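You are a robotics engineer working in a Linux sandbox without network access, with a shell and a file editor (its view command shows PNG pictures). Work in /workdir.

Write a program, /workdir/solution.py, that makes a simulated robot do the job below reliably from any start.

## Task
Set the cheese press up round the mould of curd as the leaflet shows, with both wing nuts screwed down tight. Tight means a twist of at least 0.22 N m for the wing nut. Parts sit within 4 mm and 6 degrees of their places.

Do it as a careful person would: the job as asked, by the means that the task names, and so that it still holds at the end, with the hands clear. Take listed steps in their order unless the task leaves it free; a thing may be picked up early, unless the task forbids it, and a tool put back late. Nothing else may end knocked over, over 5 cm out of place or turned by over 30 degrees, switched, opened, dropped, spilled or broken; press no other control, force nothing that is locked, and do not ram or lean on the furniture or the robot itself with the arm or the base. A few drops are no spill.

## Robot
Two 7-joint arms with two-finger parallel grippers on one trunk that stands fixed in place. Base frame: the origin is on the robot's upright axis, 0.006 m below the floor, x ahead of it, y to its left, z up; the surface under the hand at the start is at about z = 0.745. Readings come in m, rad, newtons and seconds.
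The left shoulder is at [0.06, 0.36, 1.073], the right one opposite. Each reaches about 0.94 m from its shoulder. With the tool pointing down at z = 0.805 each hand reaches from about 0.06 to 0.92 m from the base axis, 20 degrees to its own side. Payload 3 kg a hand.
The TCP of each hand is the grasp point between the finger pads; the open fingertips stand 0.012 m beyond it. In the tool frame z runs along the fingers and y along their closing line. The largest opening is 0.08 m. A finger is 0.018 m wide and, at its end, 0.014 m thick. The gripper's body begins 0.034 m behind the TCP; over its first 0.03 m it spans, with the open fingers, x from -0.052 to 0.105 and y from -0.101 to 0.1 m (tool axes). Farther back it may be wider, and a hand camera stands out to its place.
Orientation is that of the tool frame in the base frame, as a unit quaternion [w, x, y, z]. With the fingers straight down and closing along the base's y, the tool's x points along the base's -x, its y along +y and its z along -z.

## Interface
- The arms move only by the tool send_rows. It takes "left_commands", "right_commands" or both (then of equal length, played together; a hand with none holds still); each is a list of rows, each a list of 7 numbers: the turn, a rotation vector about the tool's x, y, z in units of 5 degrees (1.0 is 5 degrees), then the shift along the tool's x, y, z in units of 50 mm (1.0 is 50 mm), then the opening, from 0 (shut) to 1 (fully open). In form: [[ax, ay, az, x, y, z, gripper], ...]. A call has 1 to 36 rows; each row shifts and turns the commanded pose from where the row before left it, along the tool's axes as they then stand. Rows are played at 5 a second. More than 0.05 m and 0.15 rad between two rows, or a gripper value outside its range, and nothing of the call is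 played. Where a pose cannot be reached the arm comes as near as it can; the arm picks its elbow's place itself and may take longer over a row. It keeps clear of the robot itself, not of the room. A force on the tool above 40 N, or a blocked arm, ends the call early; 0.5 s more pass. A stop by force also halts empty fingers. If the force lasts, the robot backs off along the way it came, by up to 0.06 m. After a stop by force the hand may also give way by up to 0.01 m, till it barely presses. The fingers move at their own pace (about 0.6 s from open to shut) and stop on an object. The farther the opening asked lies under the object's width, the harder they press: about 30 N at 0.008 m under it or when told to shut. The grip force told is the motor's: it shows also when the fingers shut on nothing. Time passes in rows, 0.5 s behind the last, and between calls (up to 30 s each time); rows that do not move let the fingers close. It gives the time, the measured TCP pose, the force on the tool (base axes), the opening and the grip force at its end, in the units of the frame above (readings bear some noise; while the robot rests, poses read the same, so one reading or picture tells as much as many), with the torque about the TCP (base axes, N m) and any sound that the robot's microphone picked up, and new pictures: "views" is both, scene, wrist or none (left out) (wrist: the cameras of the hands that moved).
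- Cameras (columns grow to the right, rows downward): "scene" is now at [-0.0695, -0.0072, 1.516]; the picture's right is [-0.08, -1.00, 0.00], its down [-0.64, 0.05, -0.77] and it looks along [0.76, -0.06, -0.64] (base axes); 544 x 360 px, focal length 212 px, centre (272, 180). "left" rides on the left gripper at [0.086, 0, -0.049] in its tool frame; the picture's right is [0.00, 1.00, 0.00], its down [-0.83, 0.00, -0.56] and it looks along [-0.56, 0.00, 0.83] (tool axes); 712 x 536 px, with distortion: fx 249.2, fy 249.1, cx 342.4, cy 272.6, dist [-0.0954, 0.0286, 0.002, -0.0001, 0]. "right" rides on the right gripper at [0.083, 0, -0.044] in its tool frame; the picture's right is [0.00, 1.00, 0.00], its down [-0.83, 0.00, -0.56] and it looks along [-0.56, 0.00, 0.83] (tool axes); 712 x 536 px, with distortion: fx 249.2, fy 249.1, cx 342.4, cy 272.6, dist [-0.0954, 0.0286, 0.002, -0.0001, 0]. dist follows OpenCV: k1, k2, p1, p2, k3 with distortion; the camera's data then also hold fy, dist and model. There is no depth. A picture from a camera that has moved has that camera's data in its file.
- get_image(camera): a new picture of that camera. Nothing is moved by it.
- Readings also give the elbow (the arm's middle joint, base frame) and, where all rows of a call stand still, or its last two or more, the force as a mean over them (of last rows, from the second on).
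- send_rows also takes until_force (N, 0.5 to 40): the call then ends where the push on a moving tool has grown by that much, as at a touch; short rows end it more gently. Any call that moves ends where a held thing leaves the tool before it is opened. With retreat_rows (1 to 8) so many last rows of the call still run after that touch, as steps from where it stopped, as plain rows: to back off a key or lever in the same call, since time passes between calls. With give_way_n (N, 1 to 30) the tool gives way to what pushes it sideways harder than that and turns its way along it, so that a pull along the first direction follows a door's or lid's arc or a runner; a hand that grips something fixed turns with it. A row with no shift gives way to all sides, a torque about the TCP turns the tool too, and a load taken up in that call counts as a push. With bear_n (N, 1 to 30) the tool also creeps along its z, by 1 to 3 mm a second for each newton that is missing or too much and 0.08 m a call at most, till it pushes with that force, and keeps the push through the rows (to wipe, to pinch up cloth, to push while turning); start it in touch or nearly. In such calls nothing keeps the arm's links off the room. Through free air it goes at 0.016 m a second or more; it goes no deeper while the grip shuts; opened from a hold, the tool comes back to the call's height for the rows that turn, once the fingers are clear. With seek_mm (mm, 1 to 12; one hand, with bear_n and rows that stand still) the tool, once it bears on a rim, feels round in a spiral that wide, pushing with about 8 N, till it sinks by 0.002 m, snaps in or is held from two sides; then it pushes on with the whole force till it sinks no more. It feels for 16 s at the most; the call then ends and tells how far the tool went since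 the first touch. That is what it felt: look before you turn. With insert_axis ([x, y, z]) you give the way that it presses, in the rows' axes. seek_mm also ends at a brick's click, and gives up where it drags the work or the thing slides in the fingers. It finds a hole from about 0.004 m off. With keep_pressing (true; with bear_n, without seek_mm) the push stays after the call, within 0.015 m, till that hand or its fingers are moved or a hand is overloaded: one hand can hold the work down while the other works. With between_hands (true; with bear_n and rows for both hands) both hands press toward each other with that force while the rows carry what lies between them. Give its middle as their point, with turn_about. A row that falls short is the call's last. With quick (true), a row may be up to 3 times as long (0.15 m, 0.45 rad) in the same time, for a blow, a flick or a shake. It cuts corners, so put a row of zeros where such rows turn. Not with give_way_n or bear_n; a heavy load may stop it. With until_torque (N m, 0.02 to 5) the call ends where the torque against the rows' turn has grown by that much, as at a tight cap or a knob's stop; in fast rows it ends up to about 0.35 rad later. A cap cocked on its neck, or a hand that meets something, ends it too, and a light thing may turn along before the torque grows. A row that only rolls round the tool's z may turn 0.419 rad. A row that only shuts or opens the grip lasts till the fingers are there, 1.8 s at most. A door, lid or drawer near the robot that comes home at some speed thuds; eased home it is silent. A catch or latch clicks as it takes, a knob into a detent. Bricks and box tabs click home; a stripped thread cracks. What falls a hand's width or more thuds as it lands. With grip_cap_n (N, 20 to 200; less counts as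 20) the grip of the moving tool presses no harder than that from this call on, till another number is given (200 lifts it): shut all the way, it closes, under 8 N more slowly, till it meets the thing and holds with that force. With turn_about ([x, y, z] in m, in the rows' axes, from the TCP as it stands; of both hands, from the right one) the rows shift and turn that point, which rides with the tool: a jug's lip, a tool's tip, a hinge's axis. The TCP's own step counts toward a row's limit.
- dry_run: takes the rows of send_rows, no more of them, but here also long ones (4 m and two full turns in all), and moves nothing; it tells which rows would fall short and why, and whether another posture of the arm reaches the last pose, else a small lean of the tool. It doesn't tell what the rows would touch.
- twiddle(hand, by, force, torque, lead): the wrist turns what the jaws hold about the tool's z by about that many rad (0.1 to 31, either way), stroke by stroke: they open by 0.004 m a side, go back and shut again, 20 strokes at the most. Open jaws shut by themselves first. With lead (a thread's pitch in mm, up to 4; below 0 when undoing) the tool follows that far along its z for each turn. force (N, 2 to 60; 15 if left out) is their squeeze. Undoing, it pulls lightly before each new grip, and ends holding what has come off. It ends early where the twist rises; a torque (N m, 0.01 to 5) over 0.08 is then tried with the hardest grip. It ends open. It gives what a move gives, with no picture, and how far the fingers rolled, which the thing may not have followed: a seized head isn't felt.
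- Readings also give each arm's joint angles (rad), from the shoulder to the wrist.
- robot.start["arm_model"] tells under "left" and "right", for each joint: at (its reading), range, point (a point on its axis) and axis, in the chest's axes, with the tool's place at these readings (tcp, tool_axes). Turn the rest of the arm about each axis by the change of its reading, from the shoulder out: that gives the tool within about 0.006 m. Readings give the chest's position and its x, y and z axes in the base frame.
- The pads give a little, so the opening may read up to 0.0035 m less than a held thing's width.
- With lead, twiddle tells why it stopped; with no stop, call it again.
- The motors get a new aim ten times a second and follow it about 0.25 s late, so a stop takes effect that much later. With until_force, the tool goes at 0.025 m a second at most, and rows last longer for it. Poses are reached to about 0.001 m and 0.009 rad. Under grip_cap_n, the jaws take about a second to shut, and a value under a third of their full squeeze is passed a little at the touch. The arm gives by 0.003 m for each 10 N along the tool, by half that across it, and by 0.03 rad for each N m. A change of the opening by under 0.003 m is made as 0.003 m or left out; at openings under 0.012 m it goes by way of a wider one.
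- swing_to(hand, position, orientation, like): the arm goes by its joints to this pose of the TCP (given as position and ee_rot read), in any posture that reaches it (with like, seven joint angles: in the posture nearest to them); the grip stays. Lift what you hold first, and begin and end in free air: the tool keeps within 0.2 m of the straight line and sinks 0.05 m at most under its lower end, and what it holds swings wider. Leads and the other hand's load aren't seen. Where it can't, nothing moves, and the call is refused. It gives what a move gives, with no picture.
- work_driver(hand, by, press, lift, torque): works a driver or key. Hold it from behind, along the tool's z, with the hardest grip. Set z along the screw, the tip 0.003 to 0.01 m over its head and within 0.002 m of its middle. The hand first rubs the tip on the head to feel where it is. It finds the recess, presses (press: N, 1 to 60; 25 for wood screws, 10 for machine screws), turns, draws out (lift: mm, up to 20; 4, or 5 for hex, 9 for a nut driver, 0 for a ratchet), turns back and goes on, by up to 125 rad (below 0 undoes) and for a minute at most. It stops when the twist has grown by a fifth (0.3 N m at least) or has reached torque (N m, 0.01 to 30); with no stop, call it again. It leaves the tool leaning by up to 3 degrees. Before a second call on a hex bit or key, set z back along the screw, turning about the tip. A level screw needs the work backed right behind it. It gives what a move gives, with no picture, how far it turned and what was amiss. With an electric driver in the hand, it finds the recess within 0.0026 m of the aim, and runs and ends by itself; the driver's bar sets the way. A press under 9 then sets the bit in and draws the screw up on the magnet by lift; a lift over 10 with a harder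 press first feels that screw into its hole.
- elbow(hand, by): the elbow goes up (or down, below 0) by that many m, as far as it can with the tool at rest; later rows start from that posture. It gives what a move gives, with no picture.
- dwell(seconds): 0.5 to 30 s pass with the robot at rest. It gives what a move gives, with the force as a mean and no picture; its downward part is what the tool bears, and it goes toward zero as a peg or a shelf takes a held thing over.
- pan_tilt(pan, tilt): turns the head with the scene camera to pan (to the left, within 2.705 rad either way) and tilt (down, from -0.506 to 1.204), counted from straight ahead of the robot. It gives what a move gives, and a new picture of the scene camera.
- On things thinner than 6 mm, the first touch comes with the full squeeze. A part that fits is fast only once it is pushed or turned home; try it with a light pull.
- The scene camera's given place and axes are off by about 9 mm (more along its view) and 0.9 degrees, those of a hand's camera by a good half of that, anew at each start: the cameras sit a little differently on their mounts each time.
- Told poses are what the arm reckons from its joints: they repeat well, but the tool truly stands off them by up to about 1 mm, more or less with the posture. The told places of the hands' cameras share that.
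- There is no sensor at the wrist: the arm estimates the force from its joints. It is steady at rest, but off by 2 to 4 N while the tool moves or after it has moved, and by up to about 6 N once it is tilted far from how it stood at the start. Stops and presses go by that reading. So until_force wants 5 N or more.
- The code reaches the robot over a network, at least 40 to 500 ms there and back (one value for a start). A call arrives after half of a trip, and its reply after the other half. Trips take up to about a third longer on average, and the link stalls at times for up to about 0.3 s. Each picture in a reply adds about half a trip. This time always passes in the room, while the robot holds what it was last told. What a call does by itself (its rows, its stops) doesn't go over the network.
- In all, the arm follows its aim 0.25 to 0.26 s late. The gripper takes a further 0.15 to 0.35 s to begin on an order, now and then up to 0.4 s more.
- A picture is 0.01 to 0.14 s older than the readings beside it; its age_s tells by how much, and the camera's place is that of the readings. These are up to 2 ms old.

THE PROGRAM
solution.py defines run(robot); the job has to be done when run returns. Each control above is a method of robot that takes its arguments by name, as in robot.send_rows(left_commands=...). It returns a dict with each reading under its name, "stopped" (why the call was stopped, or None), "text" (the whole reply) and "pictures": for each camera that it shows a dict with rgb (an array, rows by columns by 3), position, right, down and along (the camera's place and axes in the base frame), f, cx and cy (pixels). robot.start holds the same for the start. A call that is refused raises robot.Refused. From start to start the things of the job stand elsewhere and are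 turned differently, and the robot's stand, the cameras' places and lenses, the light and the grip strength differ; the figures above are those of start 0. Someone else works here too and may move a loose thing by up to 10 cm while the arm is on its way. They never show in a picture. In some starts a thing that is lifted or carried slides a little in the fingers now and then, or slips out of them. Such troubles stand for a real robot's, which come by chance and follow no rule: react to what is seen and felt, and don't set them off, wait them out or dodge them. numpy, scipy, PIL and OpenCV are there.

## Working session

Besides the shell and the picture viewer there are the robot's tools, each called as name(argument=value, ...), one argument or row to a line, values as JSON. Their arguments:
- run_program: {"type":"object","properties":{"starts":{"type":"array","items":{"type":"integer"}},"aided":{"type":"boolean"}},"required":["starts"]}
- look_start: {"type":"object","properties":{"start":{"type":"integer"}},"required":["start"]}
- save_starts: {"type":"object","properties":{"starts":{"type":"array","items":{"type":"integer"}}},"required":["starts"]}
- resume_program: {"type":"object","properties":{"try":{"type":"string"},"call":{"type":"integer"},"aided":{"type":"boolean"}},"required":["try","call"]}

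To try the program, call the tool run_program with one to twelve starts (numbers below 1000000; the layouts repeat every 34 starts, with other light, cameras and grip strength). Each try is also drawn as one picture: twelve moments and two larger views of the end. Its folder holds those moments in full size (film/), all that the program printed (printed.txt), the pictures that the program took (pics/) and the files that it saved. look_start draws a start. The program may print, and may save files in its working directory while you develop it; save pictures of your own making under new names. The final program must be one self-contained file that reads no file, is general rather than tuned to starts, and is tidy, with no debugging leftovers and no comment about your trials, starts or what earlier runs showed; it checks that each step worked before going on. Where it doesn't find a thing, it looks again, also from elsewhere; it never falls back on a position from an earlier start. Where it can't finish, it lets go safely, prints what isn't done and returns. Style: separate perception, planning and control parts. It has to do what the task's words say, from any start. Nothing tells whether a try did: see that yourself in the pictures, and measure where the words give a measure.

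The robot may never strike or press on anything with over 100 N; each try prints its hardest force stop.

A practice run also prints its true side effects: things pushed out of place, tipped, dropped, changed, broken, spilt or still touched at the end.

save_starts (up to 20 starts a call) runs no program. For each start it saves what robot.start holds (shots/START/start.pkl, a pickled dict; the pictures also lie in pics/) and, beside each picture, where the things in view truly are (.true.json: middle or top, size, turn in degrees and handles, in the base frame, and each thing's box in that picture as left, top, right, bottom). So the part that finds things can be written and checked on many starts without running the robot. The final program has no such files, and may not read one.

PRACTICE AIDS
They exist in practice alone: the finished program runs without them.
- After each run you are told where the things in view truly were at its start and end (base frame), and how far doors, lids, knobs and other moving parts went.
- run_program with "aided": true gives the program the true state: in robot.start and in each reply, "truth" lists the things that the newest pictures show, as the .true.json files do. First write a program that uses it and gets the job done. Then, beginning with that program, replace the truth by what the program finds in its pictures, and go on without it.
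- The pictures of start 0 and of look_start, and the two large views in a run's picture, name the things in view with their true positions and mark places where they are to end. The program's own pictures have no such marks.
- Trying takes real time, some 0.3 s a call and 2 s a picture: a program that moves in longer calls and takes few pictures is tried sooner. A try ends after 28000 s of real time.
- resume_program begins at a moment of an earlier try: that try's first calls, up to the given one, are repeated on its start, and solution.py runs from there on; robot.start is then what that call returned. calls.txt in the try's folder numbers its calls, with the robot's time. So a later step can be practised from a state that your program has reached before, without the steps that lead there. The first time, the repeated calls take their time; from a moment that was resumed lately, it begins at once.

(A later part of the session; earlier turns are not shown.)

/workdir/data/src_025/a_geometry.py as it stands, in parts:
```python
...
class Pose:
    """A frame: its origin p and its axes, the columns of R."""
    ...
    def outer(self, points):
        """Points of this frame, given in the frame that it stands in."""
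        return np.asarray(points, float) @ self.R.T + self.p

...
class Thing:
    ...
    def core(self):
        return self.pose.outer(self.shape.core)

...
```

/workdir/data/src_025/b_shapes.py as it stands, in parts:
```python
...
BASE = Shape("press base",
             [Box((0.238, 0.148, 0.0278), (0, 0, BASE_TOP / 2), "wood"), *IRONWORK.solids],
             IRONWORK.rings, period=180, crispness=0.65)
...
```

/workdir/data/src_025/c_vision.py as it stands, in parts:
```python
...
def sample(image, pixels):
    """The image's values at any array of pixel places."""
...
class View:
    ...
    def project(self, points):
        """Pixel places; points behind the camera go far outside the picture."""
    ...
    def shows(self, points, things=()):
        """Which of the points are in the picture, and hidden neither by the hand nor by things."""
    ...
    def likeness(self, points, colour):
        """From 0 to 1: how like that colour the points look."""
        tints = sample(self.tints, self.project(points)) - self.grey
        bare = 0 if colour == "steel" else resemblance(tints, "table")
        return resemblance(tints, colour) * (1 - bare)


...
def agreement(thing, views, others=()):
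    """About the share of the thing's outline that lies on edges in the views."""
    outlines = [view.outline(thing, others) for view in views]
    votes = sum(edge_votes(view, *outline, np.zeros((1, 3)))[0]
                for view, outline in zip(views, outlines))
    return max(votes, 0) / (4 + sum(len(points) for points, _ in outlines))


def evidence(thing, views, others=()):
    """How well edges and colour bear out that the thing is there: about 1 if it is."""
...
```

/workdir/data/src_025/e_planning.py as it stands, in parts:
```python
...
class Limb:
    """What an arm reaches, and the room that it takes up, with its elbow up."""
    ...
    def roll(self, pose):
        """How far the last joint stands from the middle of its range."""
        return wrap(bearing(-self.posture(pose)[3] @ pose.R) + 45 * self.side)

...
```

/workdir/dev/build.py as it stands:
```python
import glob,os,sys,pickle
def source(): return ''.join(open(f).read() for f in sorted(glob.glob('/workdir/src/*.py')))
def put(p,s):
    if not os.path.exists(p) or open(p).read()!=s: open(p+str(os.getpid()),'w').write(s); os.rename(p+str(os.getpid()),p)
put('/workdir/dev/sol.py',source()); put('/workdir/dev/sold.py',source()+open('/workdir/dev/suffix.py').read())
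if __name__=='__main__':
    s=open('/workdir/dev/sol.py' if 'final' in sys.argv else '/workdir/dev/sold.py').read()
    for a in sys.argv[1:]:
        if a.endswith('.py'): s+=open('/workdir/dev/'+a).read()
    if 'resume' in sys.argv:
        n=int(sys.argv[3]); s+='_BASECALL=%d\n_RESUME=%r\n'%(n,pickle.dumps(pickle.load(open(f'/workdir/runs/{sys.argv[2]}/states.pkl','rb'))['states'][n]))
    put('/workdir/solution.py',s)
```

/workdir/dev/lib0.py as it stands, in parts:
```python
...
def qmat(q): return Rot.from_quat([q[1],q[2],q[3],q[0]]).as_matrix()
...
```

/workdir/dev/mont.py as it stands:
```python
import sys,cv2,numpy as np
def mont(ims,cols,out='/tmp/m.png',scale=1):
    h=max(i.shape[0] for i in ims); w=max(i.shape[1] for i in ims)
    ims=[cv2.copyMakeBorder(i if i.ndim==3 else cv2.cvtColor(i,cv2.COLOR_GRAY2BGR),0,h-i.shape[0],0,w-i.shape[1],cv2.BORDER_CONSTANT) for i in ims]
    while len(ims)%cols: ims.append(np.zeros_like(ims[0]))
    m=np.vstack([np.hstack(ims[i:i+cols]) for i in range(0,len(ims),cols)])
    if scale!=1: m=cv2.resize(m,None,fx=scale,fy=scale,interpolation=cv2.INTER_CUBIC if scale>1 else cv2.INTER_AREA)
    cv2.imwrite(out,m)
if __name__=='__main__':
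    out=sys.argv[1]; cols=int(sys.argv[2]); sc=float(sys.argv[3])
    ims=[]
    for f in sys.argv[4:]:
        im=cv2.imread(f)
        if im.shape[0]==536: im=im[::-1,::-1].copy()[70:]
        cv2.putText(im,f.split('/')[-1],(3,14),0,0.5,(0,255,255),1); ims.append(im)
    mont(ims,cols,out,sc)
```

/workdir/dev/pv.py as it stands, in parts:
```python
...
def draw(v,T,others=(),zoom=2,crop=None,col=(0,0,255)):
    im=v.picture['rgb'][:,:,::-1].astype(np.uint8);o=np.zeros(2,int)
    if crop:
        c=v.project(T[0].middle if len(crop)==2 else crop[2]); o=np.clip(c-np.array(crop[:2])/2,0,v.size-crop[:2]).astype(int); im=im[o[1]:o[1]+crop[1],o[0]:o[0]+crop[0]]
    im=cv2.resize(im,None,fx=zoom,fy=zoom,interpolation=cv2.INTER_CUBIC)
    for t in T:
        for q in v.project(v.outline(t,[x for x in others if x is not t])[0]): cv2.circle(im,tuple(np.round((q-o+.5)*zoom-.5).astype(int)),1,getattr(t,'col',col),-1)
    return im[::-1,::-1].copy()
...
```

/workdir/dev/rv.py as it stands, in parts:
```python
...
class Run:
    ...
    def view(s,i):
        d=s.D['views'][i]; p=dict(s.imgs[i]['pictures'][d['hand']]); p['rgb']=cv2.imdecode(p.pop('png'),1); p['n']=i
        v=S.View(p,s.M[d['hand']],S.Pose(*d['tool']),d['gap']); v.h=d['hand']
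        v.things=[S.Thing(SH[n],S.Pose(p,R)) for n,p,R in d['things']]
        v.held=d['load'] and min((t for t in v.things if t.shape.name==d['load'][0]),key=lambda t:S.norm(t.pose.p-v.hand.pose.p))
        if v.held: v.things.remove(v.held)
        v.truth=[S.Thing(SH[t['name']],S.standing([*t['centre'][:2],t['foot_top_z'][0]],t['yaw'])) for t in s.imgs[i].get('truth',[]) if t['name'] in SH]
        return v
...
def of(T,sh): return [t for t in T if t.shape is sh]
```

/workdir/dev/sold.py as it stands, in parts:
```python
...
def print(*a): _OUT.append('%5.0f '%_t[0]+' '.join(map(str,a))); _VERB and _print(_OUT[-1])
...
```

```bash
cd /workdir/dev && W=260 ./lg 025_start23 1200 2340 | sed 's/np.float64(\([0-9.]*\))/\1/g' | grep 'screw\|twiddle\|squeeze\|shut\|base' | cut -c1-150; cat > jt.py <<'E'
from rv import *
R=Run(sys.argv[1]); h=sys.argv[2]; a,b=map(float,sys.argv[3:5]); from cam import qmat
st=R.L[0][2]; limb=S.Limb(1 if h=='left' else -1,S.Pose(st['chest position'],np.array(st['chest axes']).T).outer(st['arm_model'][h]['point'][0]))
for n,k,r in R.L:
    if n!='get_image' and a<=r['time_s']<=b and (k.get('hand')==h or h+'_commands' in k):
        P=S.Pose(r[h+'_position'],qmat(r[h+'_ee_rot'])); print('%.0f'%r['time_s'],n[:4],np.degrees(r[h+'_joint angles']).round().astype(int),'roll %.0f'%limb.roll(P),(1000*P.p).round(1),r[h+'_wrist_force'],r[h+'_ft_torque'][2])
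E
python jt.py 025_start21 left 1290 1380
```

```text
 1216    # twiddle ['fingers rolled: 10.908', 'strokes: 6', 'stopped: it turns too hard, or the strokes slip, at about 0.17 N m']
 1222   shut 0.0171 17.3
 1224   squeeze -0.02
 1225   measure press base [127] (0.4 0.5 0.0) -0.1° ev 1.08  T (0.5 0.1 0.1) yaw -0.2
 1238   shut 0.0162 25.4
 1238   screw 3.0 right at 231.1 [('top', 211.9, -86.0, 0), ('win', 230.9, -30.0, 0), ('win', 230.9, -174.0, 0)]
 1297    # twiddle ['fingers rolled: 7.679', 'strokes: 8']
 1300   measure press base [130] (-1.1 -0.3 0.0) -0.2° ev 1.05  T (-0.7 0.8 0.1) yaw -0.4
 1312   shut 0.0162 24.6
 1312   screw 3.0 right at 230.4 [('top', 211.9, -87.0, 0), ('win', 230.9, -86.0, 0), ('win', 230.9, -175.0, 0)]
 1382    # twiddle ['fingers rolled: 3.63', 'strokes: 8', 'stopped: the twist at the wrist rose to the torque asked for']
 1390   shut 0.0192 17.1
 1392   squeeze 0.40
 1393   measure press base [134] (-0.1 -0.4 0.0) -0.1° ev 1.06  T (0.3 0.4 0.1) yaw -0.5
 1395  screw_down (667.5 89.7 972.6) True
 1402   shut 0.0 18.3
 1430   shut 0.0162 24.4
 1430   screw 3.0 left at 231.1 [('top', 211.9, -87.0, 0), ('win', 230.9, -86.0, 0), ('win', 230.9, -174.0, 0)]
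 1490    # twiddle ['fingers rolled: 7.295', 'strokes: 7']
 1492   measure press base [137] (0.0 0.2 0.0) -0.2° ev 0.88  T (0.3 0.6 0.1) yaw -0.6
 1504   shut 0.0162 25.3
 1504   screw 3.0 left at 230.2 [('top', 210.9, -87.0, 0), ('win', 230.9, -84.0, 0), ('win', 229.9, 13.0, 0)]
 1570    # twiddle ['fingers rolled: 7.749', 'strokes: 9']
 1573   measure press base [140] (0.5 0.1 0.0) -0.0° ev 0.86  T (-0.2 0.7 0.1) yaw 0.4
 1585   shut 0.0162 25.3
 1585   screw 3.0 left at 229.9 [('top', 210.9, -87.0, 0), ('win', 230.9, -84.0, 0), ('win', 229.9, 11.0, 0)]
 1651    # twiddle ['fingers rolled: 7.767', 'strokes: 9']
 1654   measure press base [143] (0.0 -0.1 0.0) -0.1° ev 0.84  T (-0.2 0.6 0.1) yaw 0.3
 1674   shut 0.0162 24.8
 1674   screw 3.0 left at 229.7 [('top', 210.9, -87.0, 0), ('win', 230.9, -84.0, 0), ('win', 229.9, 11.0, 0)]
 1742    # twiddle ['fingers rolled: 7.767', 'strokes: 9']
 1744   measure press base [150] (-0.4 0.1 0.0) 0.1° ev 0.85  T (-0.6 0.7 0.1) yaw 0.4
 1756   shut 0.0162 24.7
 1756   screw 3.0 left at 229.8 [('top', 210.9, -87.0, 0), ('win', 230.9, -84.0, 0), ('win', 229.9, 11.0, 0)]
 1822    # twiddle ['fingers rolled: 7.767', 'strokes: 9']
 1825   measure press base [153] (0.4 0.2 0.0) -0.1° ev 0.89  T (-0.2 0.9 0.1) yaw 0.4
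 1837   shut 0.0162 25.3
 1837   screw 3.0 left at 229.7 [('top', 210.9, -87.0, 0), ('win', 230.9, -84.0, 0), ('win', 229.9, 11.0, 0)]
 1903    # twiddle ['fingers rolled: 7.767', 'strokes: 9']
 1906   measure press base [156] (-0.2 -0.5 0.0) -0.0° ev 0.93  T (-0.4 0.4 0.1) yaw 0.3
 1919   shut 0.0162 25.2
 1919   screw 3.0 left at 229.2 [('top', 210.9, -87.0, 0), ('win', 230.9, -84.0, 0), ('win', 229.9, 11.0, 0)]
 1946    # twiddle ['fingers rolled: 2.321', 'strokes: 4', 'stopped: the twist at the wrist rose to the torque asked for']
 1950   shut 0.0234 18.4
 1953   squeeze 0.27
 1954   measure press base [160] (2.7 -1.3 0.0) -1.4° ev 1.04  T (0.3 0.1 0.1) 
 1967   shut 0.0162 24.1
 1967   screw 3.0 left at 229.9 [('top', 210.9, -88.0, 0), ('win', 230.9, -85.0, 0), ('win', 229.9, 9.0, 0)]
 2035    # twiddle ['fingers rolled: 7.749', 'strokes: 9']
 2038   measure press base [163] (-0.3 0.5 0.0) 0.1° ev 0.87  T (0.1 0.6 0.1) yaw 0.1
 2051   shut 0.0162 24.9
 2051   screw 3.0 left at 229.5 [('top', 210.9, -88.0, 0), ('win', 230.9, -85.0, 0), ('win', 229.9, 9.0, 0)]
 2078    # twiddle ['fingers rolled: 2.321', 'strokes: 4', 'stopped: the twist at the wrist rose to the torque asked for']
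 2083   shut 0.0237 18.2
 2086   squeeze 0.27
 2087   measure press base [167] (2.3 -1.7 0.0) -1.4° ev 1.04  T (0.4 -0.0 0.1) yaw -0.3
 2100   shut 0.0162 25.2
 2100   screw 3.0 left at 230.2 [('top', 210.9, -89.0, 0), ('win', 230.9, -86.0, 0), ('win', 229.9, 8.0, 0)]
 2166    # twiddle ['fingers rolled: 7.749', 'strokes: 9']
 2169   measure press base [170] (-0.3 0.6 0.0) 0.2° ev 0.87  T (0.1 0.6 0.1) yaw -0.1
 2182   shut 0.0162 24.8
 2182   screw 3.0 left at 229.6 [('top', 210.9, -89.0, 0), ('win', 230.9, -86.0, 0), ('win', 229.9, 8.0, 0)]
 2248    # twiddle ['fingers rolled: 7.767', 'strokes: 9']
 2250   measure press base [173] (-0.5 0.4 0.0) -0.0° ev 0.91  T (-0.4 0.9 0.1) yaw -0.1
 2266   shut 0.0162 25.1
 2266   screw 3.0 left at 229.6 [('top', 210.9, -89.0, 0), ('win', 230.9, -86.0, 0), ('win', 229.9, 8.0, 0)]
 2333    # twiddle ['fingers rolled: 7.767', 'strokes: 9']
 2336   measure press base [178] (0.3 0.6 0.0) -0.1° ev 0.91  T (-0.1 1.6 0.1) yaw -0.1
1290 send [ 14  24  13  93  -6  64 -11] roll 30 [ 667.6   79.5 1025.5] [-0.1, -0.1, -2.0] 0.06
1292 send [ 14  24  13  93  -6  64 -12] roll 30 [ 667.7   78.4 1025.3] [0.0, -0.2, -1.7] 0.12
1294 send [17 32  7 77 -4 71 19] roll 62 [ 726.9   99.3 1041.5] [0.3, -0.3, -0.3] 0.08
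1295 send [18 23  8 94 -4 63 22] roll 65 [ 665.2   79.8 1026.8] [0.0, -0.6, -1.6] 0.22
1298 send [18 25  8 96 -4 59 22] roll 65 [666.8  78.7 989.7] [-0.5, 0.4, -1.9] 0.25
1299 send [18 26  8 96 -4 59 23] roll 65 [666.   78.  986.2] [-1.0, 0.1, -1.4] 0.31
1300 send [18 26  8 96 -4 58 23] roll 65 [666.1  78.8 981. ] [0.6, 0.4, -1.6] 0.33
1302 send [18 26  8 96 -4 58 23] roll 65 [665.6  78.7 981.3] [0.8, -1.0, -1.7] 0.34
1367 twid [ -26   45   65   95  -43   69 -209] roll 171 [663.2  81.8 986.4] [0.7, -0.9, 0.3] 0.11
1368 send [ -26   45   65   95  -43   69 -209] roll 171 [663.2  81.8 986.3] [0.8, -0.8, 0.2] 0.11
1369 send [ -28   45   71   92  -43   75 -209] roll 171 [ 662.8   81.5 1030.8] [-0.4, -0.9, -2.5] 0.17
1370 send [ -28   45   71   92  -43   75 -209] roll 171 [ 662.1   81.4 1031. ] [0.4, -0.5, -2.1] 0.17
1372 send [ -28   86  107   88  -86  107 -209] roll 160 [ 666.2   78.9 1032. ] [-0.4, -0.3, 0.6] 0.12
1373 send [ -28   86  107   88  -86  107 -208] roll 160 [ 665.7   79.2 1031.6] [-0.3, -0.8, 0.5] 0.12
1375 send [ -28   88  109   88  -88  108 -208] roll 160 [ 666.5   80.3 1030.7] [0.0, 0.3, -0.3] 0.18
1375 send [ -28   88  109   88  -88  108 -208] roll 160 [ 666.5   80.3 1030.8] [0.0, 0.0, -0.3] 0.17
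1376 send [ -28   88  109   88  -88  108 -208] roll 160 [ 666.5   80.3 1030.7] [-0.1, 0.1, -0.3] 0.17
1378 send [ -28   88  109   88  -88  108 -208] roll 160 [ 666.    80.3 1031.1] [0.2, 0.0, -0.3] 0.17
```

```bash
cd /workdir/dev && W=200 ./lg 025_start21 2140 2564 | grep -v 'homed\|hold \[' | cut -c1-170; W=200 ./lg 025_start23 2330 2545 | cut -c1-170;  W=200 ./lg 025_start30 1470 1660 | cut -c1-170
```

```text
 2143   relocate wing nut [235, 237] True (70.8 -441.3 -155.6) 72° tilt 86  T~ (49.8 -258.8 -164.2) yaw -16.0 tilt 86/0
 2143 == tighten wing nut 0.088 call 933
 2143  screw_down (676.5 -94.4 963.6) False
 2164   shut 0.0 26.4
 2175   touch (0.9 -0.2 8.5) [1.2, -3.3, -3.4]
 2183   measure wing nut [238] (1.0 0.2 0.0) 2.0° ev 1.07  T (-0.5 -0.1 -1.4) yaw -0.8
 2185   measure wing nut [239] (-0.3 -0.0 0.0) 0.4° ev 0.93  T (-0.7 -0.1 -1.4) yaw -0.4
 2191   shut 0.0161 34.4
 2191   screw 0.2 right at 229.5 [('top', np.float64(211.5), -85.0, 0), ('win', np.float64(230.5), -16.0, 0), ('win', np.float64(231.5), -54.0, 0)]
 2205    # twiddle ['fingers rolled: 0.89', 'strokes: 2']
 2208   measure press base [240] (3.0 -0.1 0.0) -0.0° ev 1.14  T (0.4 -1.0 0.5) yaw -0.3
 2208   measure wing nut [240] (-3.2 0.6 0.0) -2.6° ev 0.97  T (-0.4 0.1 -1.1) yaw -0.1
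 2210  screw_down (732.5 -361.8 810.6) True
 2210 Looking again: there is no room to hold the base down.
 2261   relocate wing nut [241, 250] True (-2.3 0.6 0.0) -0°  T (0.6 0.1 -1.1) yaw -0.6 tilt 0
 2297   relocate wing nut [251, 253] True (-204.5 416.1 -229.3) -67°  T (-188.9 241.2 -231.5) yaw -32.1 tilt 0
 2297 == tighten wing nut 0.088 call 991
 2297  screw_down (474.1 322.2 734.5) False
 2310   shut 0.0 26.6
 2316   touch (0.5 -0.6 8.9) [0.1, 0.5, 1.1]
 2325 Looking again: the wing nut is not where it was expected.
 2377   relocate wing nut [255, 264] True (188.8 -241.3 231.6) 32°  T (-0.1 -0.0 0.2) yaw 0.3 tilt 0
 2418   relocate wing nut [265, 267] True (70.8 -386.1 -193.7) 65° tilt 137  T~ (59.0 -205.2 -212.5) yaw -19.0 tilt 137/0
 2418 == tighten wing nut 0.088 call 1038
 2418  screw_down (733.7 -305.2 772.5) False
 2440   shut 0.0 26.8
 2445   touch (0.0 0.3 8.1) [2.6, -3.3, -2.8]
 2458 Looking again: the right arm finds no free way.
 2499   relocate wing nut [268, 277] True (-55.5 210.4 193.7) -30°  T (0.2 -0.8 1.2) 
 2536   relocate wing nut [278, 280] True (-207.7 518.7 -231.7) -67°  T (-192.5 342.9 -231.5) yaw -32.2 tilt 0
 2536 == tighten wing nut 0.088 call 1079
 2536  screw_down (470.5 423.9 734.5) False
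 2549   shut 0.0 23.9
 2555   touch (0.0 0.4 8.9) [-0.2, 0.7, 2.0]
 2564 Giving up: the wing nut is not where it was expected.
 2564 Not fitted: gauge pin.
 2564 The wing nuts are not tight.
 2333    # twiddle ['fingers rolled: 7.767', 'strokes: 9']
 2336   measure press base [178] (0.3 0.6 0.0) -0.1° ev 0.91  T (-0.1 1.6 0.1) yaw -0.1
 2336   measure wing nut [178] (2.3 -1.0 0.0) 2.2° ev 0.80  T (2.8 -1.1 -1.6) yaw 2.4
 2338 Looking again: a wing nut won't go down tight.
 2385   relocate wing nut [179, 188] True (-0.4 0.6 3.4) -3°  T (-0.0 0.5 1.8) yaw -0.2 tilt 0
 2428   relocate wing nut [189, 191] True (-64.7 -55.9 -200.6) 38° tilt 118  T~ (-62.5 -66.9 -216.6) yaw 8.0 tilt 118/0
 2428 == tighten wing nut 0.088 call 748
 2428  screw_down (612.3 32.6 772.2) False
 2428 Looking again: there is no room to hold the base down.
 2500   relocate wing nut [192, 201] True (64.8 55.8 200.6) -40°  T (0.0 0.4 1.8) yaw -1.5 tilt 0
 2543   relocate wing nut [202, 204] True (-59.0 -49.0 -201.1) 39° tilt 116  T~ (-56.6 -60.0 -216.8) yaw 8.0 tilt 116/0
 2543 == tighten wing nut 0.088 call 780
 2543  screw_down (618.0 39.4 771.7) False
 2543 Looking again: there is no room to hold the base down.
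 1470    # twiddle ['fingers rolled: 6.702', 'strokes: 7']
 1473   measure press base [139] (-0.5 0.1 0.0) -0.0° ev 0.91  T (-1.1 0.0 0.4) yaw -0.3
 1473   measure wing nut [139] (0.6 1.0 0.0) -0.1° ev 0.88  T (-0.1 1.5 -2.0) yaw -0.2
 1476   measure wing nut [140] (0.3 1.2 0.0) 0.3° ev 1.03  T (-0.3 1.7 -2.0) yaw 0.1
 1478   measure wing nut [141] (-0.6 0.5 0.0) -25.3° ev 0.55  T (-1.0 2.2 -2.0) yaw -25.2
 1482   homed (-0.5 -0.6 0.6) [-0.22  0.29  0.2 ]
 1484   shut 0.0161 28.6
 1484   screw 3.0 right at 229.5 [('top', np.float64(211.6), -98.0, 0), ('win', np.float64(230.6), 110.0, 0), ('win', np.float64(231.6), 47.0, 0)]
 1543    # twiddle ['fingers rolled: 6.702', 'strokes: 7']
 1546   measure press base [142] (0.0 -0.3 0.0) -0.0° ev 0.92  T (-1.0 0.7 0.4) yaw 0.7
 1546   measure wing nut [142] (0.4 1.6 0.0) -0.2° ev 0.86  T (-0.1 1.8 -2.2) yaw -0.3
 1549   measure wing nut [143] (0.4 1.3 0.0) 0.5° ev 1.03  T (-0.1 1.5 -2.2) yaw 0.3
 1552 Looking again: the wing nut is not where it was expected.
 1607   relocate wing nut [145, 154] True (-0.2 -0.6 0.0) -0°  T (-0.3 0.9 -2.2) 
 1642   relocate wing nut [155, 157] False (0.0 0.0 0.0) 0°  T (-0.3 0.9 -2.2) 
 1642 == tighten wing nut 0.088 call 615
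 1642  screw_down (684.9 47.4 961.9) False
```

```bash
cd /workdir/dev && W=170 ./lg 025_start28 500 800 | grep -v 'homed' ; W=170 ./lg 025_start28 960 1240 | grep -v 'homed'
```

```text
  502   hold [81] (-0.0 0.0 -0.0) 0.0° ag 0.66>0.66  T (0.9 0.2 0.7) 
  503   hold [82] (0.0 -0.0 0.0) -0.0° ag 0.64>0.64  T (0.4 0.8 1.3) 
  503   measure press base [81, 82] (-0.1 -0.6 0.0) -0.4° ev 1.05  T (1.2 1.3 0.3) yaw -0.4
  509   hold [83] (0.0 -0.0 -0.0) -0.0° ag 0.67>0.67  T (0.7 -0.0 0.6) yaw 0.0 tilt 1
  509   entered True (-0.2 0.0 -8.7) lean 0.4
  514   lowered True (-0.1 -0.6 0.1)
  517   measure press spring [84] (0.4 -0.6 0.0) 0.0° ev 1.14  T (0.8 0.1 1.3) 
  517 == install top bar 0 call 303
  517  slide top bar R at 93 (-13.3 15.1 0.0) turn 9 cost 0.5 lean 16
  524   shut 0.0 25.7
  531   measure top bar [85] (-0.9 -1.5 0.0) -0.0° ev 1.10  T (-0.1 -0.1 0.3) yaw -0.1
  532   measure top bar [86] (0.0 0.9 0.0) 0.1° ev 1.01  T (-0.1 0.8 0.3) yaw -0.1
  536   touch (0.3 0.7 8.4) [-1.1, -1.9, -0.3]
  539   measure top bar [87] (4.4 0.4 0.0) 2.9° ev 1.02  T (1.5 0.0 0.3) yaw 0.5
  539  take R (0, 0) 0.01 0>0 lean 0 cost 1.6 twist 99
  545   measure top bar [88] (-0.5 0.0 0.0) -0.1° ev 0.88  T (0.9 0.0 0.3) yaw 0.4
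  546   measure top bar [89] (-0.2 0.9 0.0) 0.1° ev 0.81  T (0.7 0.9 0.3) yaw 0.5
  552   shut 0.0358 36.3
  552   hold [90] (0.5 -0.0 -0.0) 0.0° ag 0.61>0.71  T (0.8 0.2 1.0) yaw 0.4
  560   hold [91] = ag 0.75>0.75  T (-0.1 1.0 2.2) yaw -0.4
  562   hold [92] (-0.0 -0.0 0.0) 0.0° ag 0.71>0.71  T (-0.0 1.1 1.2) yaw -0.4
  564   hold [93] (0.0 -0.0 0.0) -0.0° ag 0.73>0.73  T (0.8 1.0 1.7) yaw -0.3
  564 Looking again: the press base is not where it was expected.
  580   touch (0.8 -0.5 7.5) [-1.7, -1.1, 1.0]
  624   relocate press base [94, 103] False (0.0 0.0 0.0) 0°  T (1.2 1.3 0.3) yaw -0.4 tilt 0
  636   relocate press base [104, 106] True (0.6 -1.0 0.0) 0°  T (1.7 0.3 0.3) 
  636   relocate top bar [94, 103] True (0.1 -0.1 0.0) -0°  T (2.3 0.1 0.3) yaw -0.5 tilt 0
  653   relocate top bar [107, 109] True (-1.1 0.5 0.0) 0°  T (1.2 0.6 0.3) yaw -0.3 tilt 0
  653 == install top bar 0 call 379
  653  take R (-0.025, 0) 0.01 0>0 lean 0 cost 0.3 twist 49
  661   measure top bar [110] (0.3 0.1 0.0) -0.1° ev 1.05  T (1.5 0.7 0.3) yaw -0.4
  662   measure top bar [111] (-0.5 -0.4 0.0) -0.0° ev 0.95  T (1.0 0.3 0.3) yaw -0.4
  669   shut 0.0355 37.1
  669   hold [112] (-0.2 -0.0 -0.0) -0.0° ag 0.64>0.74  T (1.5 0.2 0.9) yaw -0.5
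  678   hold [113] (0.0 -0.0 0.0) 0.0° ag 0.70>0.70  T (0.2 0.4 1.0) yaw 0.1
  680   hold [114] (-0.0 -0.0 0.0) 0.0° ag 0.70>0.70  T (0.8 0.7 1.3) yaw 0.1
  682   hold [115] (0.0 -0.0 0.0) 0.0° ag 0.73>0.73  T (-0.0 1.1 1.5) yaw 0.1
  682 Looking again: the press base is not where it was expected.
  743   relocate press base [116, 125] False (0.0 0.0 0.0) 0°  T (1.7 0.3 0.3) 
  757   relocate press base [126, 128] True (0.3 0.4 0.0) 0°  T (2.0 0.7 0.3) yaw 0.3 tilt 0
  757   relocate top bar [116, 125] True (-1.2 0.6 0.0) 0°  T (-0.9 0.8 0.3) yaw 0.3 tilt 0
  774   relocate top bar [129, 131] True (0.6 -1.0 0.0) 0°  T (-0.3 -0.2 0.3) yaw 0.3 tilt 0
  774 == install top bar 0 call 444
  774  take L (-0.025, 0) 0.01 0>0 lean 0 cost 0.8 twist 4
  781   measure top bar [132] (0.5 0.0 0.0) -0.0° ev 0.95  T (0.2 -0.2 0.3) yaw 0.2
  784   measure top bar [133] (-0.5 -0.4 0.0) -0.1° ev 0.99  T (-0.4 -0.6 0.3) yaw 0.2
  790   shut 0.0355 37.0
  790   hold [134] (0.2 -0.0 -0.0) -0.0° ag 0.72>0.79  T (0.1 -0.3 0.2) yaw 0.2
  799   hold [135] (0.0 -0.0 0.0) 0.0° ag 0.64>0.64  T (0.3 0.1 1.1) yaw -0.7 tilt 1
  960   hold [182] (-0.0 -0.0 0.0) 0.0° ag 0.73>0.73  T (0.6 1.3 0.9) 
  960   measure press base [181, 182] (0.4 -0.3 0.0) -0.4° ev 1.10  T (1.3 1.3 0.3) yaw -0.5
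  965   hold [183] (0.0 -0.0 0.0) -0.0° ag 0.62>0.62  T (0.9 1.4 0.5) 
  965   entered True (0.2 0.1 -9.1) lean 0.1
  966   lowered True (0.4 0.2 7.1)
  969   measure steel washer [184] (-0.3 -1.0 0.0) 0.0° ev 1.06  T (0.6 0.5 1.4) 
  969 == install wing nut -0.088 call 617
  969  take R (0.0, 0.0) 0.009 0>0 lean 0 cost 0.2 twist 106
  976   measure wing nut [185] (-0.3 0.4 0.0) -0.5° ev 1.18  T (0.6 0.3 0.3) yaw 0.3
  977   measure wing nut [186] (0.3 0.3 0.0) -0.2° ev 1.18  T (1.0 0.6 0.3) 
  983   shut 0.0161 37.0
  983   hold [187] (0.1 -0.0 0.0) 0.0° ag 0.77>0.78  T (0.8 0.2 0.6) yaw 0.1
  986    # send_rows ['stopped in row 3 (right hand): the held thing left the tool; the commanded pose is now the measured one']
  986 Looking again: the wing nut has left the fingers.
 1032   relocate wing nut [188, 197] True (13.2 -19.4 -52.3) 41° tilt 119  T~ (3.4 2.6 2.6) yaw -32.0 tilt 119/119
 1068   relocate wing nut [198, 200] True (-0.3 -0.8 0.5) 2° tilt 118  T~ (3.0 1.8 3.1) yaw -32.0 tilt 118/119
 1068 == install wing nut -0.088 call 664
 1068  take R (0.0, 0.0) 0.009 0>0 lean 0 cost 0.2 twist 105
 1103   measure wing nut [201] (-0.3 0.3 0.0) -0.2° ev 1.12  T (0.3 0.7 0.3) 
 1104   measure wing nut [202] (0.6 -0.6 0.0) -0.2° ev 1.23  T (0.9 0.1 0.3) yaw -0.2
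 1110   shut 0.0161 36.7
 1110   hold [203] (-0.5 -0.0 -0.0) 0.0° ag 0.75>0.79  T (1.0 1.6 0.0) yaw 0.1
 1120   hold [204] (0.0 -0.0 0.0) 0.0° ag 0.56>0.56  T (0.8 1.0 0.6) yaw -0.4
 1122   hold [205] (0.0 -0.0 0.0) 0.0° ag 0.54>0.54  T (0.7 1.2 0.7) yaw 0.3
 1122   measure press base [204, 205] (-0.0 0.1 0.0) 0.5° ev 1.07  T (1.2 1.4 0.3) 
 1127   hold [206] (-0.0 -0.0 0.0) 0.0° ag 0.55>0.55  T (-0.3 1.4 1.1) yaw -0.2
 1127   entered True (-0.3 0.8 -7.4) lean 0.2
 1128   lowered True (-0.3 0.7 -0.4)
 1130   measure wing nut [207] (0.5 -0.4 0.0) 0.1° ev 1.19  T (-0.0 1.3 1.4) yaw -0.1
 1130 == install wing nut 0.088 call 690
 1130 Looking again: the wing nut is out of reach.
 1199   relocate wing nut [208, 217] True (1.6 0.4 -1.0) 3° tilt 119  T~ (3.8 2.4 2.1) yaw -32.0 tilt 119/119
 1230   relocate wing nut [218, 220] True (-1.6 -0.7 0.5) -2° tilt 118  T~ (2.8 1.8 2.6) yaw -32.0 tilt 118/119
 1230 == install wing nut 0.088 call 721
 1230 Looking again: the wing nut is out of reach.
```

```bash
cd /workdir/dev && W=150 ./lg 025_start29 180 700 | grep -v 'homed' | head -90
```

```text
  183   hold [32] (-0.0 0.0 0.0) 0.0° ag 0.73>0.73  T (-0.0 0.0 0.0) 
  183   entered True (0.3 -0.4 -8.5) lean 0.4
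  185   lowered True (0.4 -0.8 0.9)
  188   measure follower disc [33] (-0.0 -0.1 0.0) 0.0° ev 0.97  T (-0.1 -0.2 0.4) 
  188 == install pusher block 0 call 113
  188  take L (0.0, 0.0) 0.045 0>0 lean 0 cost 0.1 twist -30
  196   measure pusher block [34] (0.5 -0.2 0.0) -0.0° ev 1.08  T (0.4 0.0 0.4) 
  198   measure pusher block [35] (0.1 -0.2 0.0) 0.0° ev 1.01  T (0.5 -0.2 0.4) 
  204   shut 0.0394 40.8
  204   hold [36] (-0.3 -0.0 0.0) 0.0° ag 0.74>0.75  T (0.1 -0.7 0.4) 
  212    # send_rows ['heard: thud', 'stopped in row 9 (left hand): the held thing left the tool; the commanded pose is now the measured one']
  212 Looking again: the pusher block has left the fingers.
  252   relocate pusher block [37, 46] True (35.7 86.3 -100.4) -36° tilt 91  T~ (-0.4 -0.0 -0.3) yaw -42.0 tilt 91/90
  292   relocate pusher block [47, 49] True (0.2 0.1 -0.2) -0° tilt 90  T~ (-0.3 0.1 0.1) yaw -42.0 tilt 90/90
  292 == install pusher block 0 call 160
  292  take L (0.0, 0.0) 0.045 0 tilt 90>0 lean 66 cost 2.2 twist 48
  302   measure pusher block [50] (0.1 0.4 0.0) 0.3° ev 1.04  T~ (-0.1 0.4 0.1) yaw -42.0 tilt 90/90
  303   measure pusher block [51] (0.2 0.4 0.0) -0.1° ev 0.99  T~ (0.0 0.8 0.1) yaw -42.0 tilt 90/90
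  310   shut 0.0391 40.9
  310   hold [52] (-0.5 0.0 -0.0) -0.0° ag 0.77>0.80  T~ (-0.2 0.6 0.6) yaw -42.0 tilt 90/90
  320   hold [53] (0.0 -0.0 0.0) 0.0° ag 0.68>0.68  T~ (-0.2 -0.3 -0.3) yaw -133.0/180
  327  take L (0.0, 0.0) 0.045 0>0 lean 0 cost 0.1 twist -30
  336   measure pusher block [54] (-0.0 0.4 0.0) -0.0° ev 1.04  T~ (0.0 0.1 0.1) yaw -133.0/180
  337   measure pusher block [55] (-0.1 0.0 0.0) 0.0° ev 1.01  T~ (-0.1 0.1 0.1) yaw -133.0/180
  344   shut 0.04 40.7
  344   hold [56] (-0.0 0.0 -0.0) -0.0° ag 0.76>0.76  T~ (0.6 -0.6 0.1) yaw -133.0/180
  353   hold [57] (0.0 -0.0 0.0) 0.0° ag 0.54>0.54  T~ (0.4 -0.3 0.1) yaw -142.0/180
  354   hold [58] = ag 0.63>0.63  T~ (0.3 -0.6 -0.1) yaw -142.0/180
  354   measure follower disc [57, 58] (-0.1 -0.0 0.0) 0.0° ev 0.93  T (-0.1 -0.2 0.5) 
  360   touch (0.1 -0.5 9.3) [0.2, 0.3, 1.1]
  360   hold [59] (0.0 -0.0 0.0) -0.0° ag 0.63>0.63  T~ (0.6 -0.6 -0.1) yaw -142.0/180
  360   entered False (0.7 -0.1 -0.2) lean 0.3
  361   hold [60] = ag 0.64>0.64  T~ (0.6 -0.2 -0.6) yaw -142.0/180
  365   touch (0.3 0.2 9.6) [1.0, -0.7, 0.4]
  365   hold [61] (-0.0 -0.0 0.0) -0.0° ag 0.64>0.64  T~ (0.8 -0.4 0.1) yaw -142.0 tilt 1/179
  365   entered False (-0.3 0.7 -0.2) lean 0.5
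  367   hold [62] (-0.0 -0.0 -0.0) -0.0° ag 0.63>0.63  T~ (0.3 -0.2 -0.8) yaw -142.0 tilt 1/179
  368   hold [63] (0.0 -0.0 0.0) -0.0° ag 0.54>0.54  T~ (0.4 -0.3 -0.5) yaw -142.0/180
  370   hold [64] (0.0 -0.0 0.0) -0.0° ag 0.63>0.63  T~ (0.4 -0.4 -0.1) yaw -142.0/180
  370   measure follower disc [63, 64] (0.2 0.5 0.0) 0.0° ev 0.94  T (0.1 0.4 0.4) 
  375   touch (0.2 0.0 9.3) [-0.1, 0.3, 1.1]
  375   hold [65] (-0.0 0.0 0.0) 0.0° ag 0.63>0.63  T~ (0.6 -0.2 -0.0) yaw -142.0/180
  375   entered False (0.5 -0.5 -0.2) lean 0.3
  376   hold [66] (-0.0 0.0 -0.0) 0.0° ag 0.63>0.63  T~ (0.2 -0.4 -0.4) yaw -142.0/180
  380   touch (0.1 -0.2 9.5) [-0.2, 0.5, 1.3]
  380   hold [67] (-0.0 0.0 -0.0) 0.0° ag 0.63>0.63  T~ (0.6 -0.3 -0.2) yaw -142.0/180
  380   entered False (0.4 0.6 -0.1) lean 0.1
  382   hold [68] (0.0 -0.0 0.0) -0.0° ag 0.63>0.63  T~ (0.2 -0.9 -0.2) yaw -142.0 tilt 1/179
  384   hold [69] (0.0 -0.0 -0.0) -0.0° ag 0.54>0.54  T~ (-0.1 -0.2 -0.4) yaw -142.0/180
  385   hold [70] = ag 0.61>0.61  T~ (0.5 -0.8 -0.6) yaw -142.0/180
  385   measure follower disc [69, 70] (0.3 0.1 0.1) 0.0° ev 0.93  T (-0.8 -0.1 0.5) 
  390   touch (-0.2 0.0 8.6) [-0.4, 0.1, -0.3]
  390   hold [71] (0.0 -0.0 0.0) -0.0° ag 0.64>0.64  T~ (0.5 -0.5 0.1) yaw -142.0/180
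  390   entered False (-1.2 -0.2 -0.1) lean 0.1
  392   hold [72] (-0.0 0.0 -0.0) 0.0° ag 0.64>0.64  T~ (-0.1 -0.6 -0.7) yaw -142.0/180
  396   touch (0.4 0.3 9.1) [-0.1, -1.6, 0.3]
  396   hold [73] = ag 0.63>0.63  T~ (0.1 -0.4 -0.0) yaw -141.0/180
  396   entered False (0.9 -0.7 -0.3) lean 0.1
  397   hold [74] (-0.0 0.0 0.0) 0.0° ag 0.63>0.63  T~ (0.8 -0.5 -0.5) yaw -141.0/180
  399   hold [75] (-0.0 -0.0 0.0) -0.0° ag 0.52>0.52  T~ (-0.1 -0.1 0.1) yaw -142.0/180
  400   hold [76] (-0.0 -0.0 0.0) 0.0° ag 0.61>0.61  T~ (0.3 0.1 -0.1) yaw -142.0/180
  400   measure follower disc [75, 76] (0.2 -0.3 0.0) 0.0° ev 0.93  T (-0.9 -0.5 0.4) 
  405   touch (0.3 0.0 8.8) [-1.2, -0.4, -0.1]
  405   hold [77] (0.0 -0.0 -0.0) 0.0° ag 0.63>0.63  T~ (0.2 -0.6 -0.1) yaw -141.0/180
  405   entered False (0.0 1.8 -0.1) lean 0.2
  407   hold [78] (-0.0 -0.0 -0.0) 0.0° ag 0.63>0.63  T~ (0.4 -0.6 -0.4) yaw -141.0/180
  411   touch (0.3 0.1 8.1) [0.3, -1.1, 0.4]
  411   hold [79] (-0.0 -0.0 -0.0) 0.0° ag 0.63>0.63  T~ (0.7 0.1 -0.1) yaw -141.0/180
  411   entered False (-0.3 -1.1 -0.3) lean 0.4
  413   hold [80] (0.0 -0.0 -0.0) -0.0° ag 0.63>0.63  T~ (0.5 0.2 -0.6) yaw -141.0/180
  413 Looking again: the pusher block won't go home.
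  427   touch (0.5 1.0 2.8) [-0.5, -0.1, 0.4]
  470   relocate pusher block [81, 90] True (-0.7 0.2 0.0) -0° 
  489   relocate pusher block [91, 93] True (0.3 -0.1 0.0) -171° 
  489 == install pusher block 0 call 298
  489  take L (0.0, 0.0) 0.045 0>0 lean 0 cost 2.1 twist -45
  500   measure pusher block [94] (0.2 -0.0 0.0) -0.0° ev 1.03 
  501   measure pusher block [95] (0.1 -0.2 0.0) 0.0° ev 1.02 
  508   shut 0.0396 40.7
  508   hold [96] (-0.1 -0.0 0.0) -0.0° ag 0.75>0.75  T~ (0.4 -0.9 0.1) yaw -141.0/180
  513    # send_rows ['stopped in row 4 (left hand): the held thing left the tool; the commanded pose is now the measured one']
  513 Looking again: the pusher block has left the fingers.
  552   relocate pusher block [97, 106] True (21.9 119.2 -90.7) -29° tilt 91  T~ (-0.0 0.0 -0.3) yaw 154.0 tilt 91/90
  593   relocate pusher block [107, 109] True (0.3 0.1 -0.2) -0° tilt 90  T~ (0.2 0.1 0.2) yaw 154.0 tilt 90/90
  593 == install pusher block 0 call 343
  593  take L (0.0, 0.0) 0.045 0 tilt 90>0 lean 72 cost 3.7 twist 64
  604   measure pusher block [110] (0.1 0.2 0.0) -0.0° ev 1.04  T~ (0.3 0.3 0.2) yaw 154.0 tilt 90/90
  606    # send_rows ['the left forearm leant on something, up to 22 N', 'stops so far: 1', 'stopped in row 3 (left hand): the arm was blocked; the co
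  606 Looking again: the left arm was stopped in row 3 (left hand): the arm was blocked; the commanded pose is now the measured one.
  611    # send_rows ['the left forearm leant on something, up to 10 N', 'stops so far: 1']
```

```bash
cd /workdir/dev && python - <<'E'
from rv import *
R=Run('025_start28'); ims=[]
for i in (91,92,93,96,101,103):
    v=R.view(i); b=of(v.things,S.BASE)[0]; O=[t for t in v.things if t is not b]; v.load=v.held or None
    sh=v.shows(b.core,O); print(i,round(S.agreement(b,[v],O),2),round(S.evidence(b,[v],O),2),sh.sum(),len(sh),v.likeness(b.core[sh],'wood').mean(),np.median(S.sample(v.tints,v.project(b.core[sh]))-v.grey,0))
    ims.append(draw(v,[b],O,1.3,crop=(380,300)))
print(S.BASE.core*1000)
mont(ims,3)
E
grep -n "core\|mark" ../src/a_geometry.py
```

```text
91 0.29 0.32 0 164 nan [nan nan nan]
92 0.25 0.28 0 164 nan [nan nan nan]
93 0.0 0.0 0 164 nan [nan nan nan]
96 0.43 0.69 101 164 0.7034723136990567 [0.03 0.27 0.44]
101 0.48 0.77 90 164 0.7770777692063224 [0.1  0.28 0.33]
103 0.54 0.88 85 164 0.771176101231706 [0.17 0.25 0.31]
[[-95.2  -59.2    3.88]
 [-95.2  -59.2   11.29]
 [-95.2  -59.2   18.71]
 [-95.2  -59.2   26.12]
 [-95.2  -51.31   3.88]
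 [-95.2  -51.31  26.12]
 [-95.2  -43.41   3.88]
 [-95.2  -43.41  26.12]
 [-95.2  -35.52   3.88]
 [-95.2  -35.52  26.12]
 [-95.2  -27.63   3.88]
 [-95.2  -27.63  26.12]
 [-95.2  -19.73   3.88]
 [-95.2  -19.73  26.12]
 [-95.2  -11.84   3.88]
 [-95.2  -11.84  26.12]
 [-95.2   -3.95   3.88]
 [-95.2   -3.95  26.12]
 [-95.2    3.95   3.88]
 [-95.2    3.95  26.12]
 [-95.2   11.84   3.88]
 [-95.2   11.84  26.12]
 [-95.2   19.73   3.88]
 [-95.2   19.73  26.12]
 [-95.2   27.63   3.88]
 [-95.2   27.63  26.12]
 [-95.2   35.52   3.88]
 [-95.2   35.52  26.12]
 [-95.2   43.41   3.88]
 [-95.2   43.41  26.12]
 [-95.2   51.31   3.88]
 [-95.2   51.31  26.12]
 [-95.2   59.2    3.88]
 [-95.2   59.2   11.29]
 [-95.2   59.2   18.71]
 [-95.2   59.2   26.12]
 [-87.27 -59.2    3.88]
 [-87.27 -59.2   26.12]
 [-87.27  59.2    3.88]
 [-87.27  59.2   26.12]
 [-79.33 -59.2    3.88]
 [-79.33 -59.2   26.12]
 [-79.33  59.2    3.88]
 [-79.33  59.2   26.12]
 [-71.4  -59.2    3.88]
 [-71.4  -59.2   26.12]
 [-71.4   59.2    3.88]
 [-71.4   59.2   26.12]
 [-63.47 -59.2    3.88]
 [-63.47 -59.2   26.12]
 [-63.47  59.2    3.88]
 [-63.47  59.2   26.12]
 [-55.53 -59.2    3.88]
 [-55.53 -59.2   26.12]
 [-55.53  59.2    3.88]
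 [-55.53  59.2   26.12]
 [-47.6  -59.2    3.88]
 [-47.6  -59.2   26.12]
 [-47.6   59.2    3.88]
 [-47.6   59.2   26.12]
 [-39.67 -59.2    3.88]
 [-39.67 -59.2   26.12]
 [-39.67  59.2    3.88]
 [-39.67  59.2   26.12]
 [-31.73 -59.2    3.88]
 [-31.73 -59.2   26.12]
 [-31.73  59.2    3.88]
 [-31.73  59.2   26.12]
 [-23.8  -59.2    3.88]
 [-23.8  -59.2   26.12]
 [-23.8   59.2    3.88]
 [-23.8   59.2   26.12]
 [-15.87 -59.2    3.88]
 [-15.87 -59.2   26.12]
 [-15.87  59.2    3.88]
 [-15.87  59.2   26.12]
 [ -7.93 -59.2    3.88]
 [ -7.93 -59.2   26.12]
 [ -7.93  59.2    3.88]
 [ -7.93  59.2   26.12]
 [  0.   -59.2    3.88]
 [  0.   -59.2   26.12]
 [  0.    59.2    3.88]
 [  0.    59.2   26.12]
 [  7.93 -59.2    3.88]
 [  7.93 -59.2   26.12]
 [  7.93  59.2    3.88]
 [  7.93  59.2   26.12]
 [ 15.87 -59.2    3.88]
 [ 15.87 -59.2   26.12]
 [ 15.87  59.2    3.88]
 [ 15.87  59.2   26.12]
 [ 23.8  -59.2    3.88]
 [ 23.8  -59.2   26.12]
 [ 23.8   59.2    3.88]
 [ 23.8   59.2   26.12]
 [ 31.73 -59.2    3.88]
 [ 31.73 -59.2   26.12]
 [ 31.73  59.2    3.88]
 [ 31.73  59.2   26.12]
 [ 39.67 -59.2    3.88]
 [ 39.67 -59.2   26.12]
 [ 39.67  59.2    3.88]
 [ 39.67  59.2   26.12]
 [ 47.6  -59.2    3.88]
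 [ 47.6  -59.2   26.12]
 [ 47.6   59.2    3.88]
 [ 47.6   59.2   26.12]
 [ 55.53 -59.2    3.88]
 [ 55.53 -59.2   26.12]
 [ 55.53  59.2    3.88]
 [ 55.53  59.2   26.12]
 [ 63.47 -59.2    3.88]
 [ 63.47 -59.2   26.12]
 [ 63.47  59.2    3.88]
 [ 63.47  59.2   26.12]
 [ 71.4  -59.2    3.88]
 [ 71.4  -59.2   26.12]
 [ 71.4   59.2    3.88]
 [ 71.4   59.2   26.12]
 [ 79.33 -59.2    3.88]
 [ 79.33 -59.2   26.12]
 [ 79.33  59.2    3.88]
 [ 79.33  59.2   26.12]
 [ 87.27 -59.2    3.88]
 [ 87.27 -59.2   26.12]
 [ 87.27  59.2    3.88]
 [ 87.27  59.2   26.12]
 [ 95.2  -59.2    3.88]
 [ 95.2  -59.2   11.29]
 [ 95.2  -59.2   18.71]
 [ 95.2  -59.2   26.12]
 [ 95.2  -51.31   3.88]
 [ 95.2  -51.31  26.12]
 [ 95.2  -43.41   3.88]
 [ 95.2  -43.41  26.12]
 [ 95.2  -35.52   3.88]
 [ 95.2  -35.52  26.12]
 [ 95.2  -27.63   3.88]
 [ 95.2  -27.63  26.12]
 [ 95.2  -19.73   3.88]
 [ 95.2  -19.73  26.12]
 [ 95.2  -11.84   3.88]
 [ 95.2  -11.84  26.12]
 [ 95.2   -3.95   3.88]
 [ 95.2   -3.95  26.12]
 [ 95.2    3.95   3.88]
 [ 95.2    3.95  26.12]
 [ 95.2   11.84   3.88]
 [ 95.2   11.84  26.12]
 [ 95.2   19.73   3.88]
 [ 95.2   19.73  26.12]
 [ 95.2   27.63   3.88]
 [ 95.2   27.63  26.12]
 [ 95.2   35.52   3.88]
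 [ 95.2   35.52  26.12]
 [ 95.2   43.41   3.88]
 [ 95.2   43.41  26.12]
 [ 95.2   51.31   3.88]
 [ 95.2   51.31  26.12]
 [ 95.2   59.2    3.88]
 [ 95.2   59.2   11.29]
 [ 95.2   59.2   18.71]
 [ 95.2   59.2   26.12]]
263:    def __init__(self, name, solids, rings=(), period=0, mark=None, crispness=0.8):
266:        self.mark = mark or solids[0]  # the solid whose colour gives the thing away
267:        alike = [s for s in solids[1:] if s.colour == self.mark.colour]
268:        skins = [s.skin(0.01) for s in (self.mark, *alike)]
269:        self.core = np.vstack([0.8 * skin + 0.2 * skin.mean(0) for skin in skins])
312:    def core(self):
313:        return self.pose.outer(self.shape.core)
341:    """A thing in some attitude that rests on the origin, with its mark straight above it."""
343:    return thing.at(thing.pose + (-flat(thing.core.mean(0)) - thing.lowest * Z))<stdin>:5: RuntimeWarning: Mean of empty slice.
numpy/_core/_methods.py:144: RuntimeWarning: invalid value encountered in scalar divide
  ret = ret.dtype.type(ret / rcount)
numpy/_core/fromnumeric.py:3860: RuntimeWarning: Mean of empty slice.
  return _methods._mean(a, axis=axis, dtype=dtype,
numpy/_core/_methods.py:136: RuntimeWarning: invalid value encountered in divide
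  ret = um.true_divide(
```

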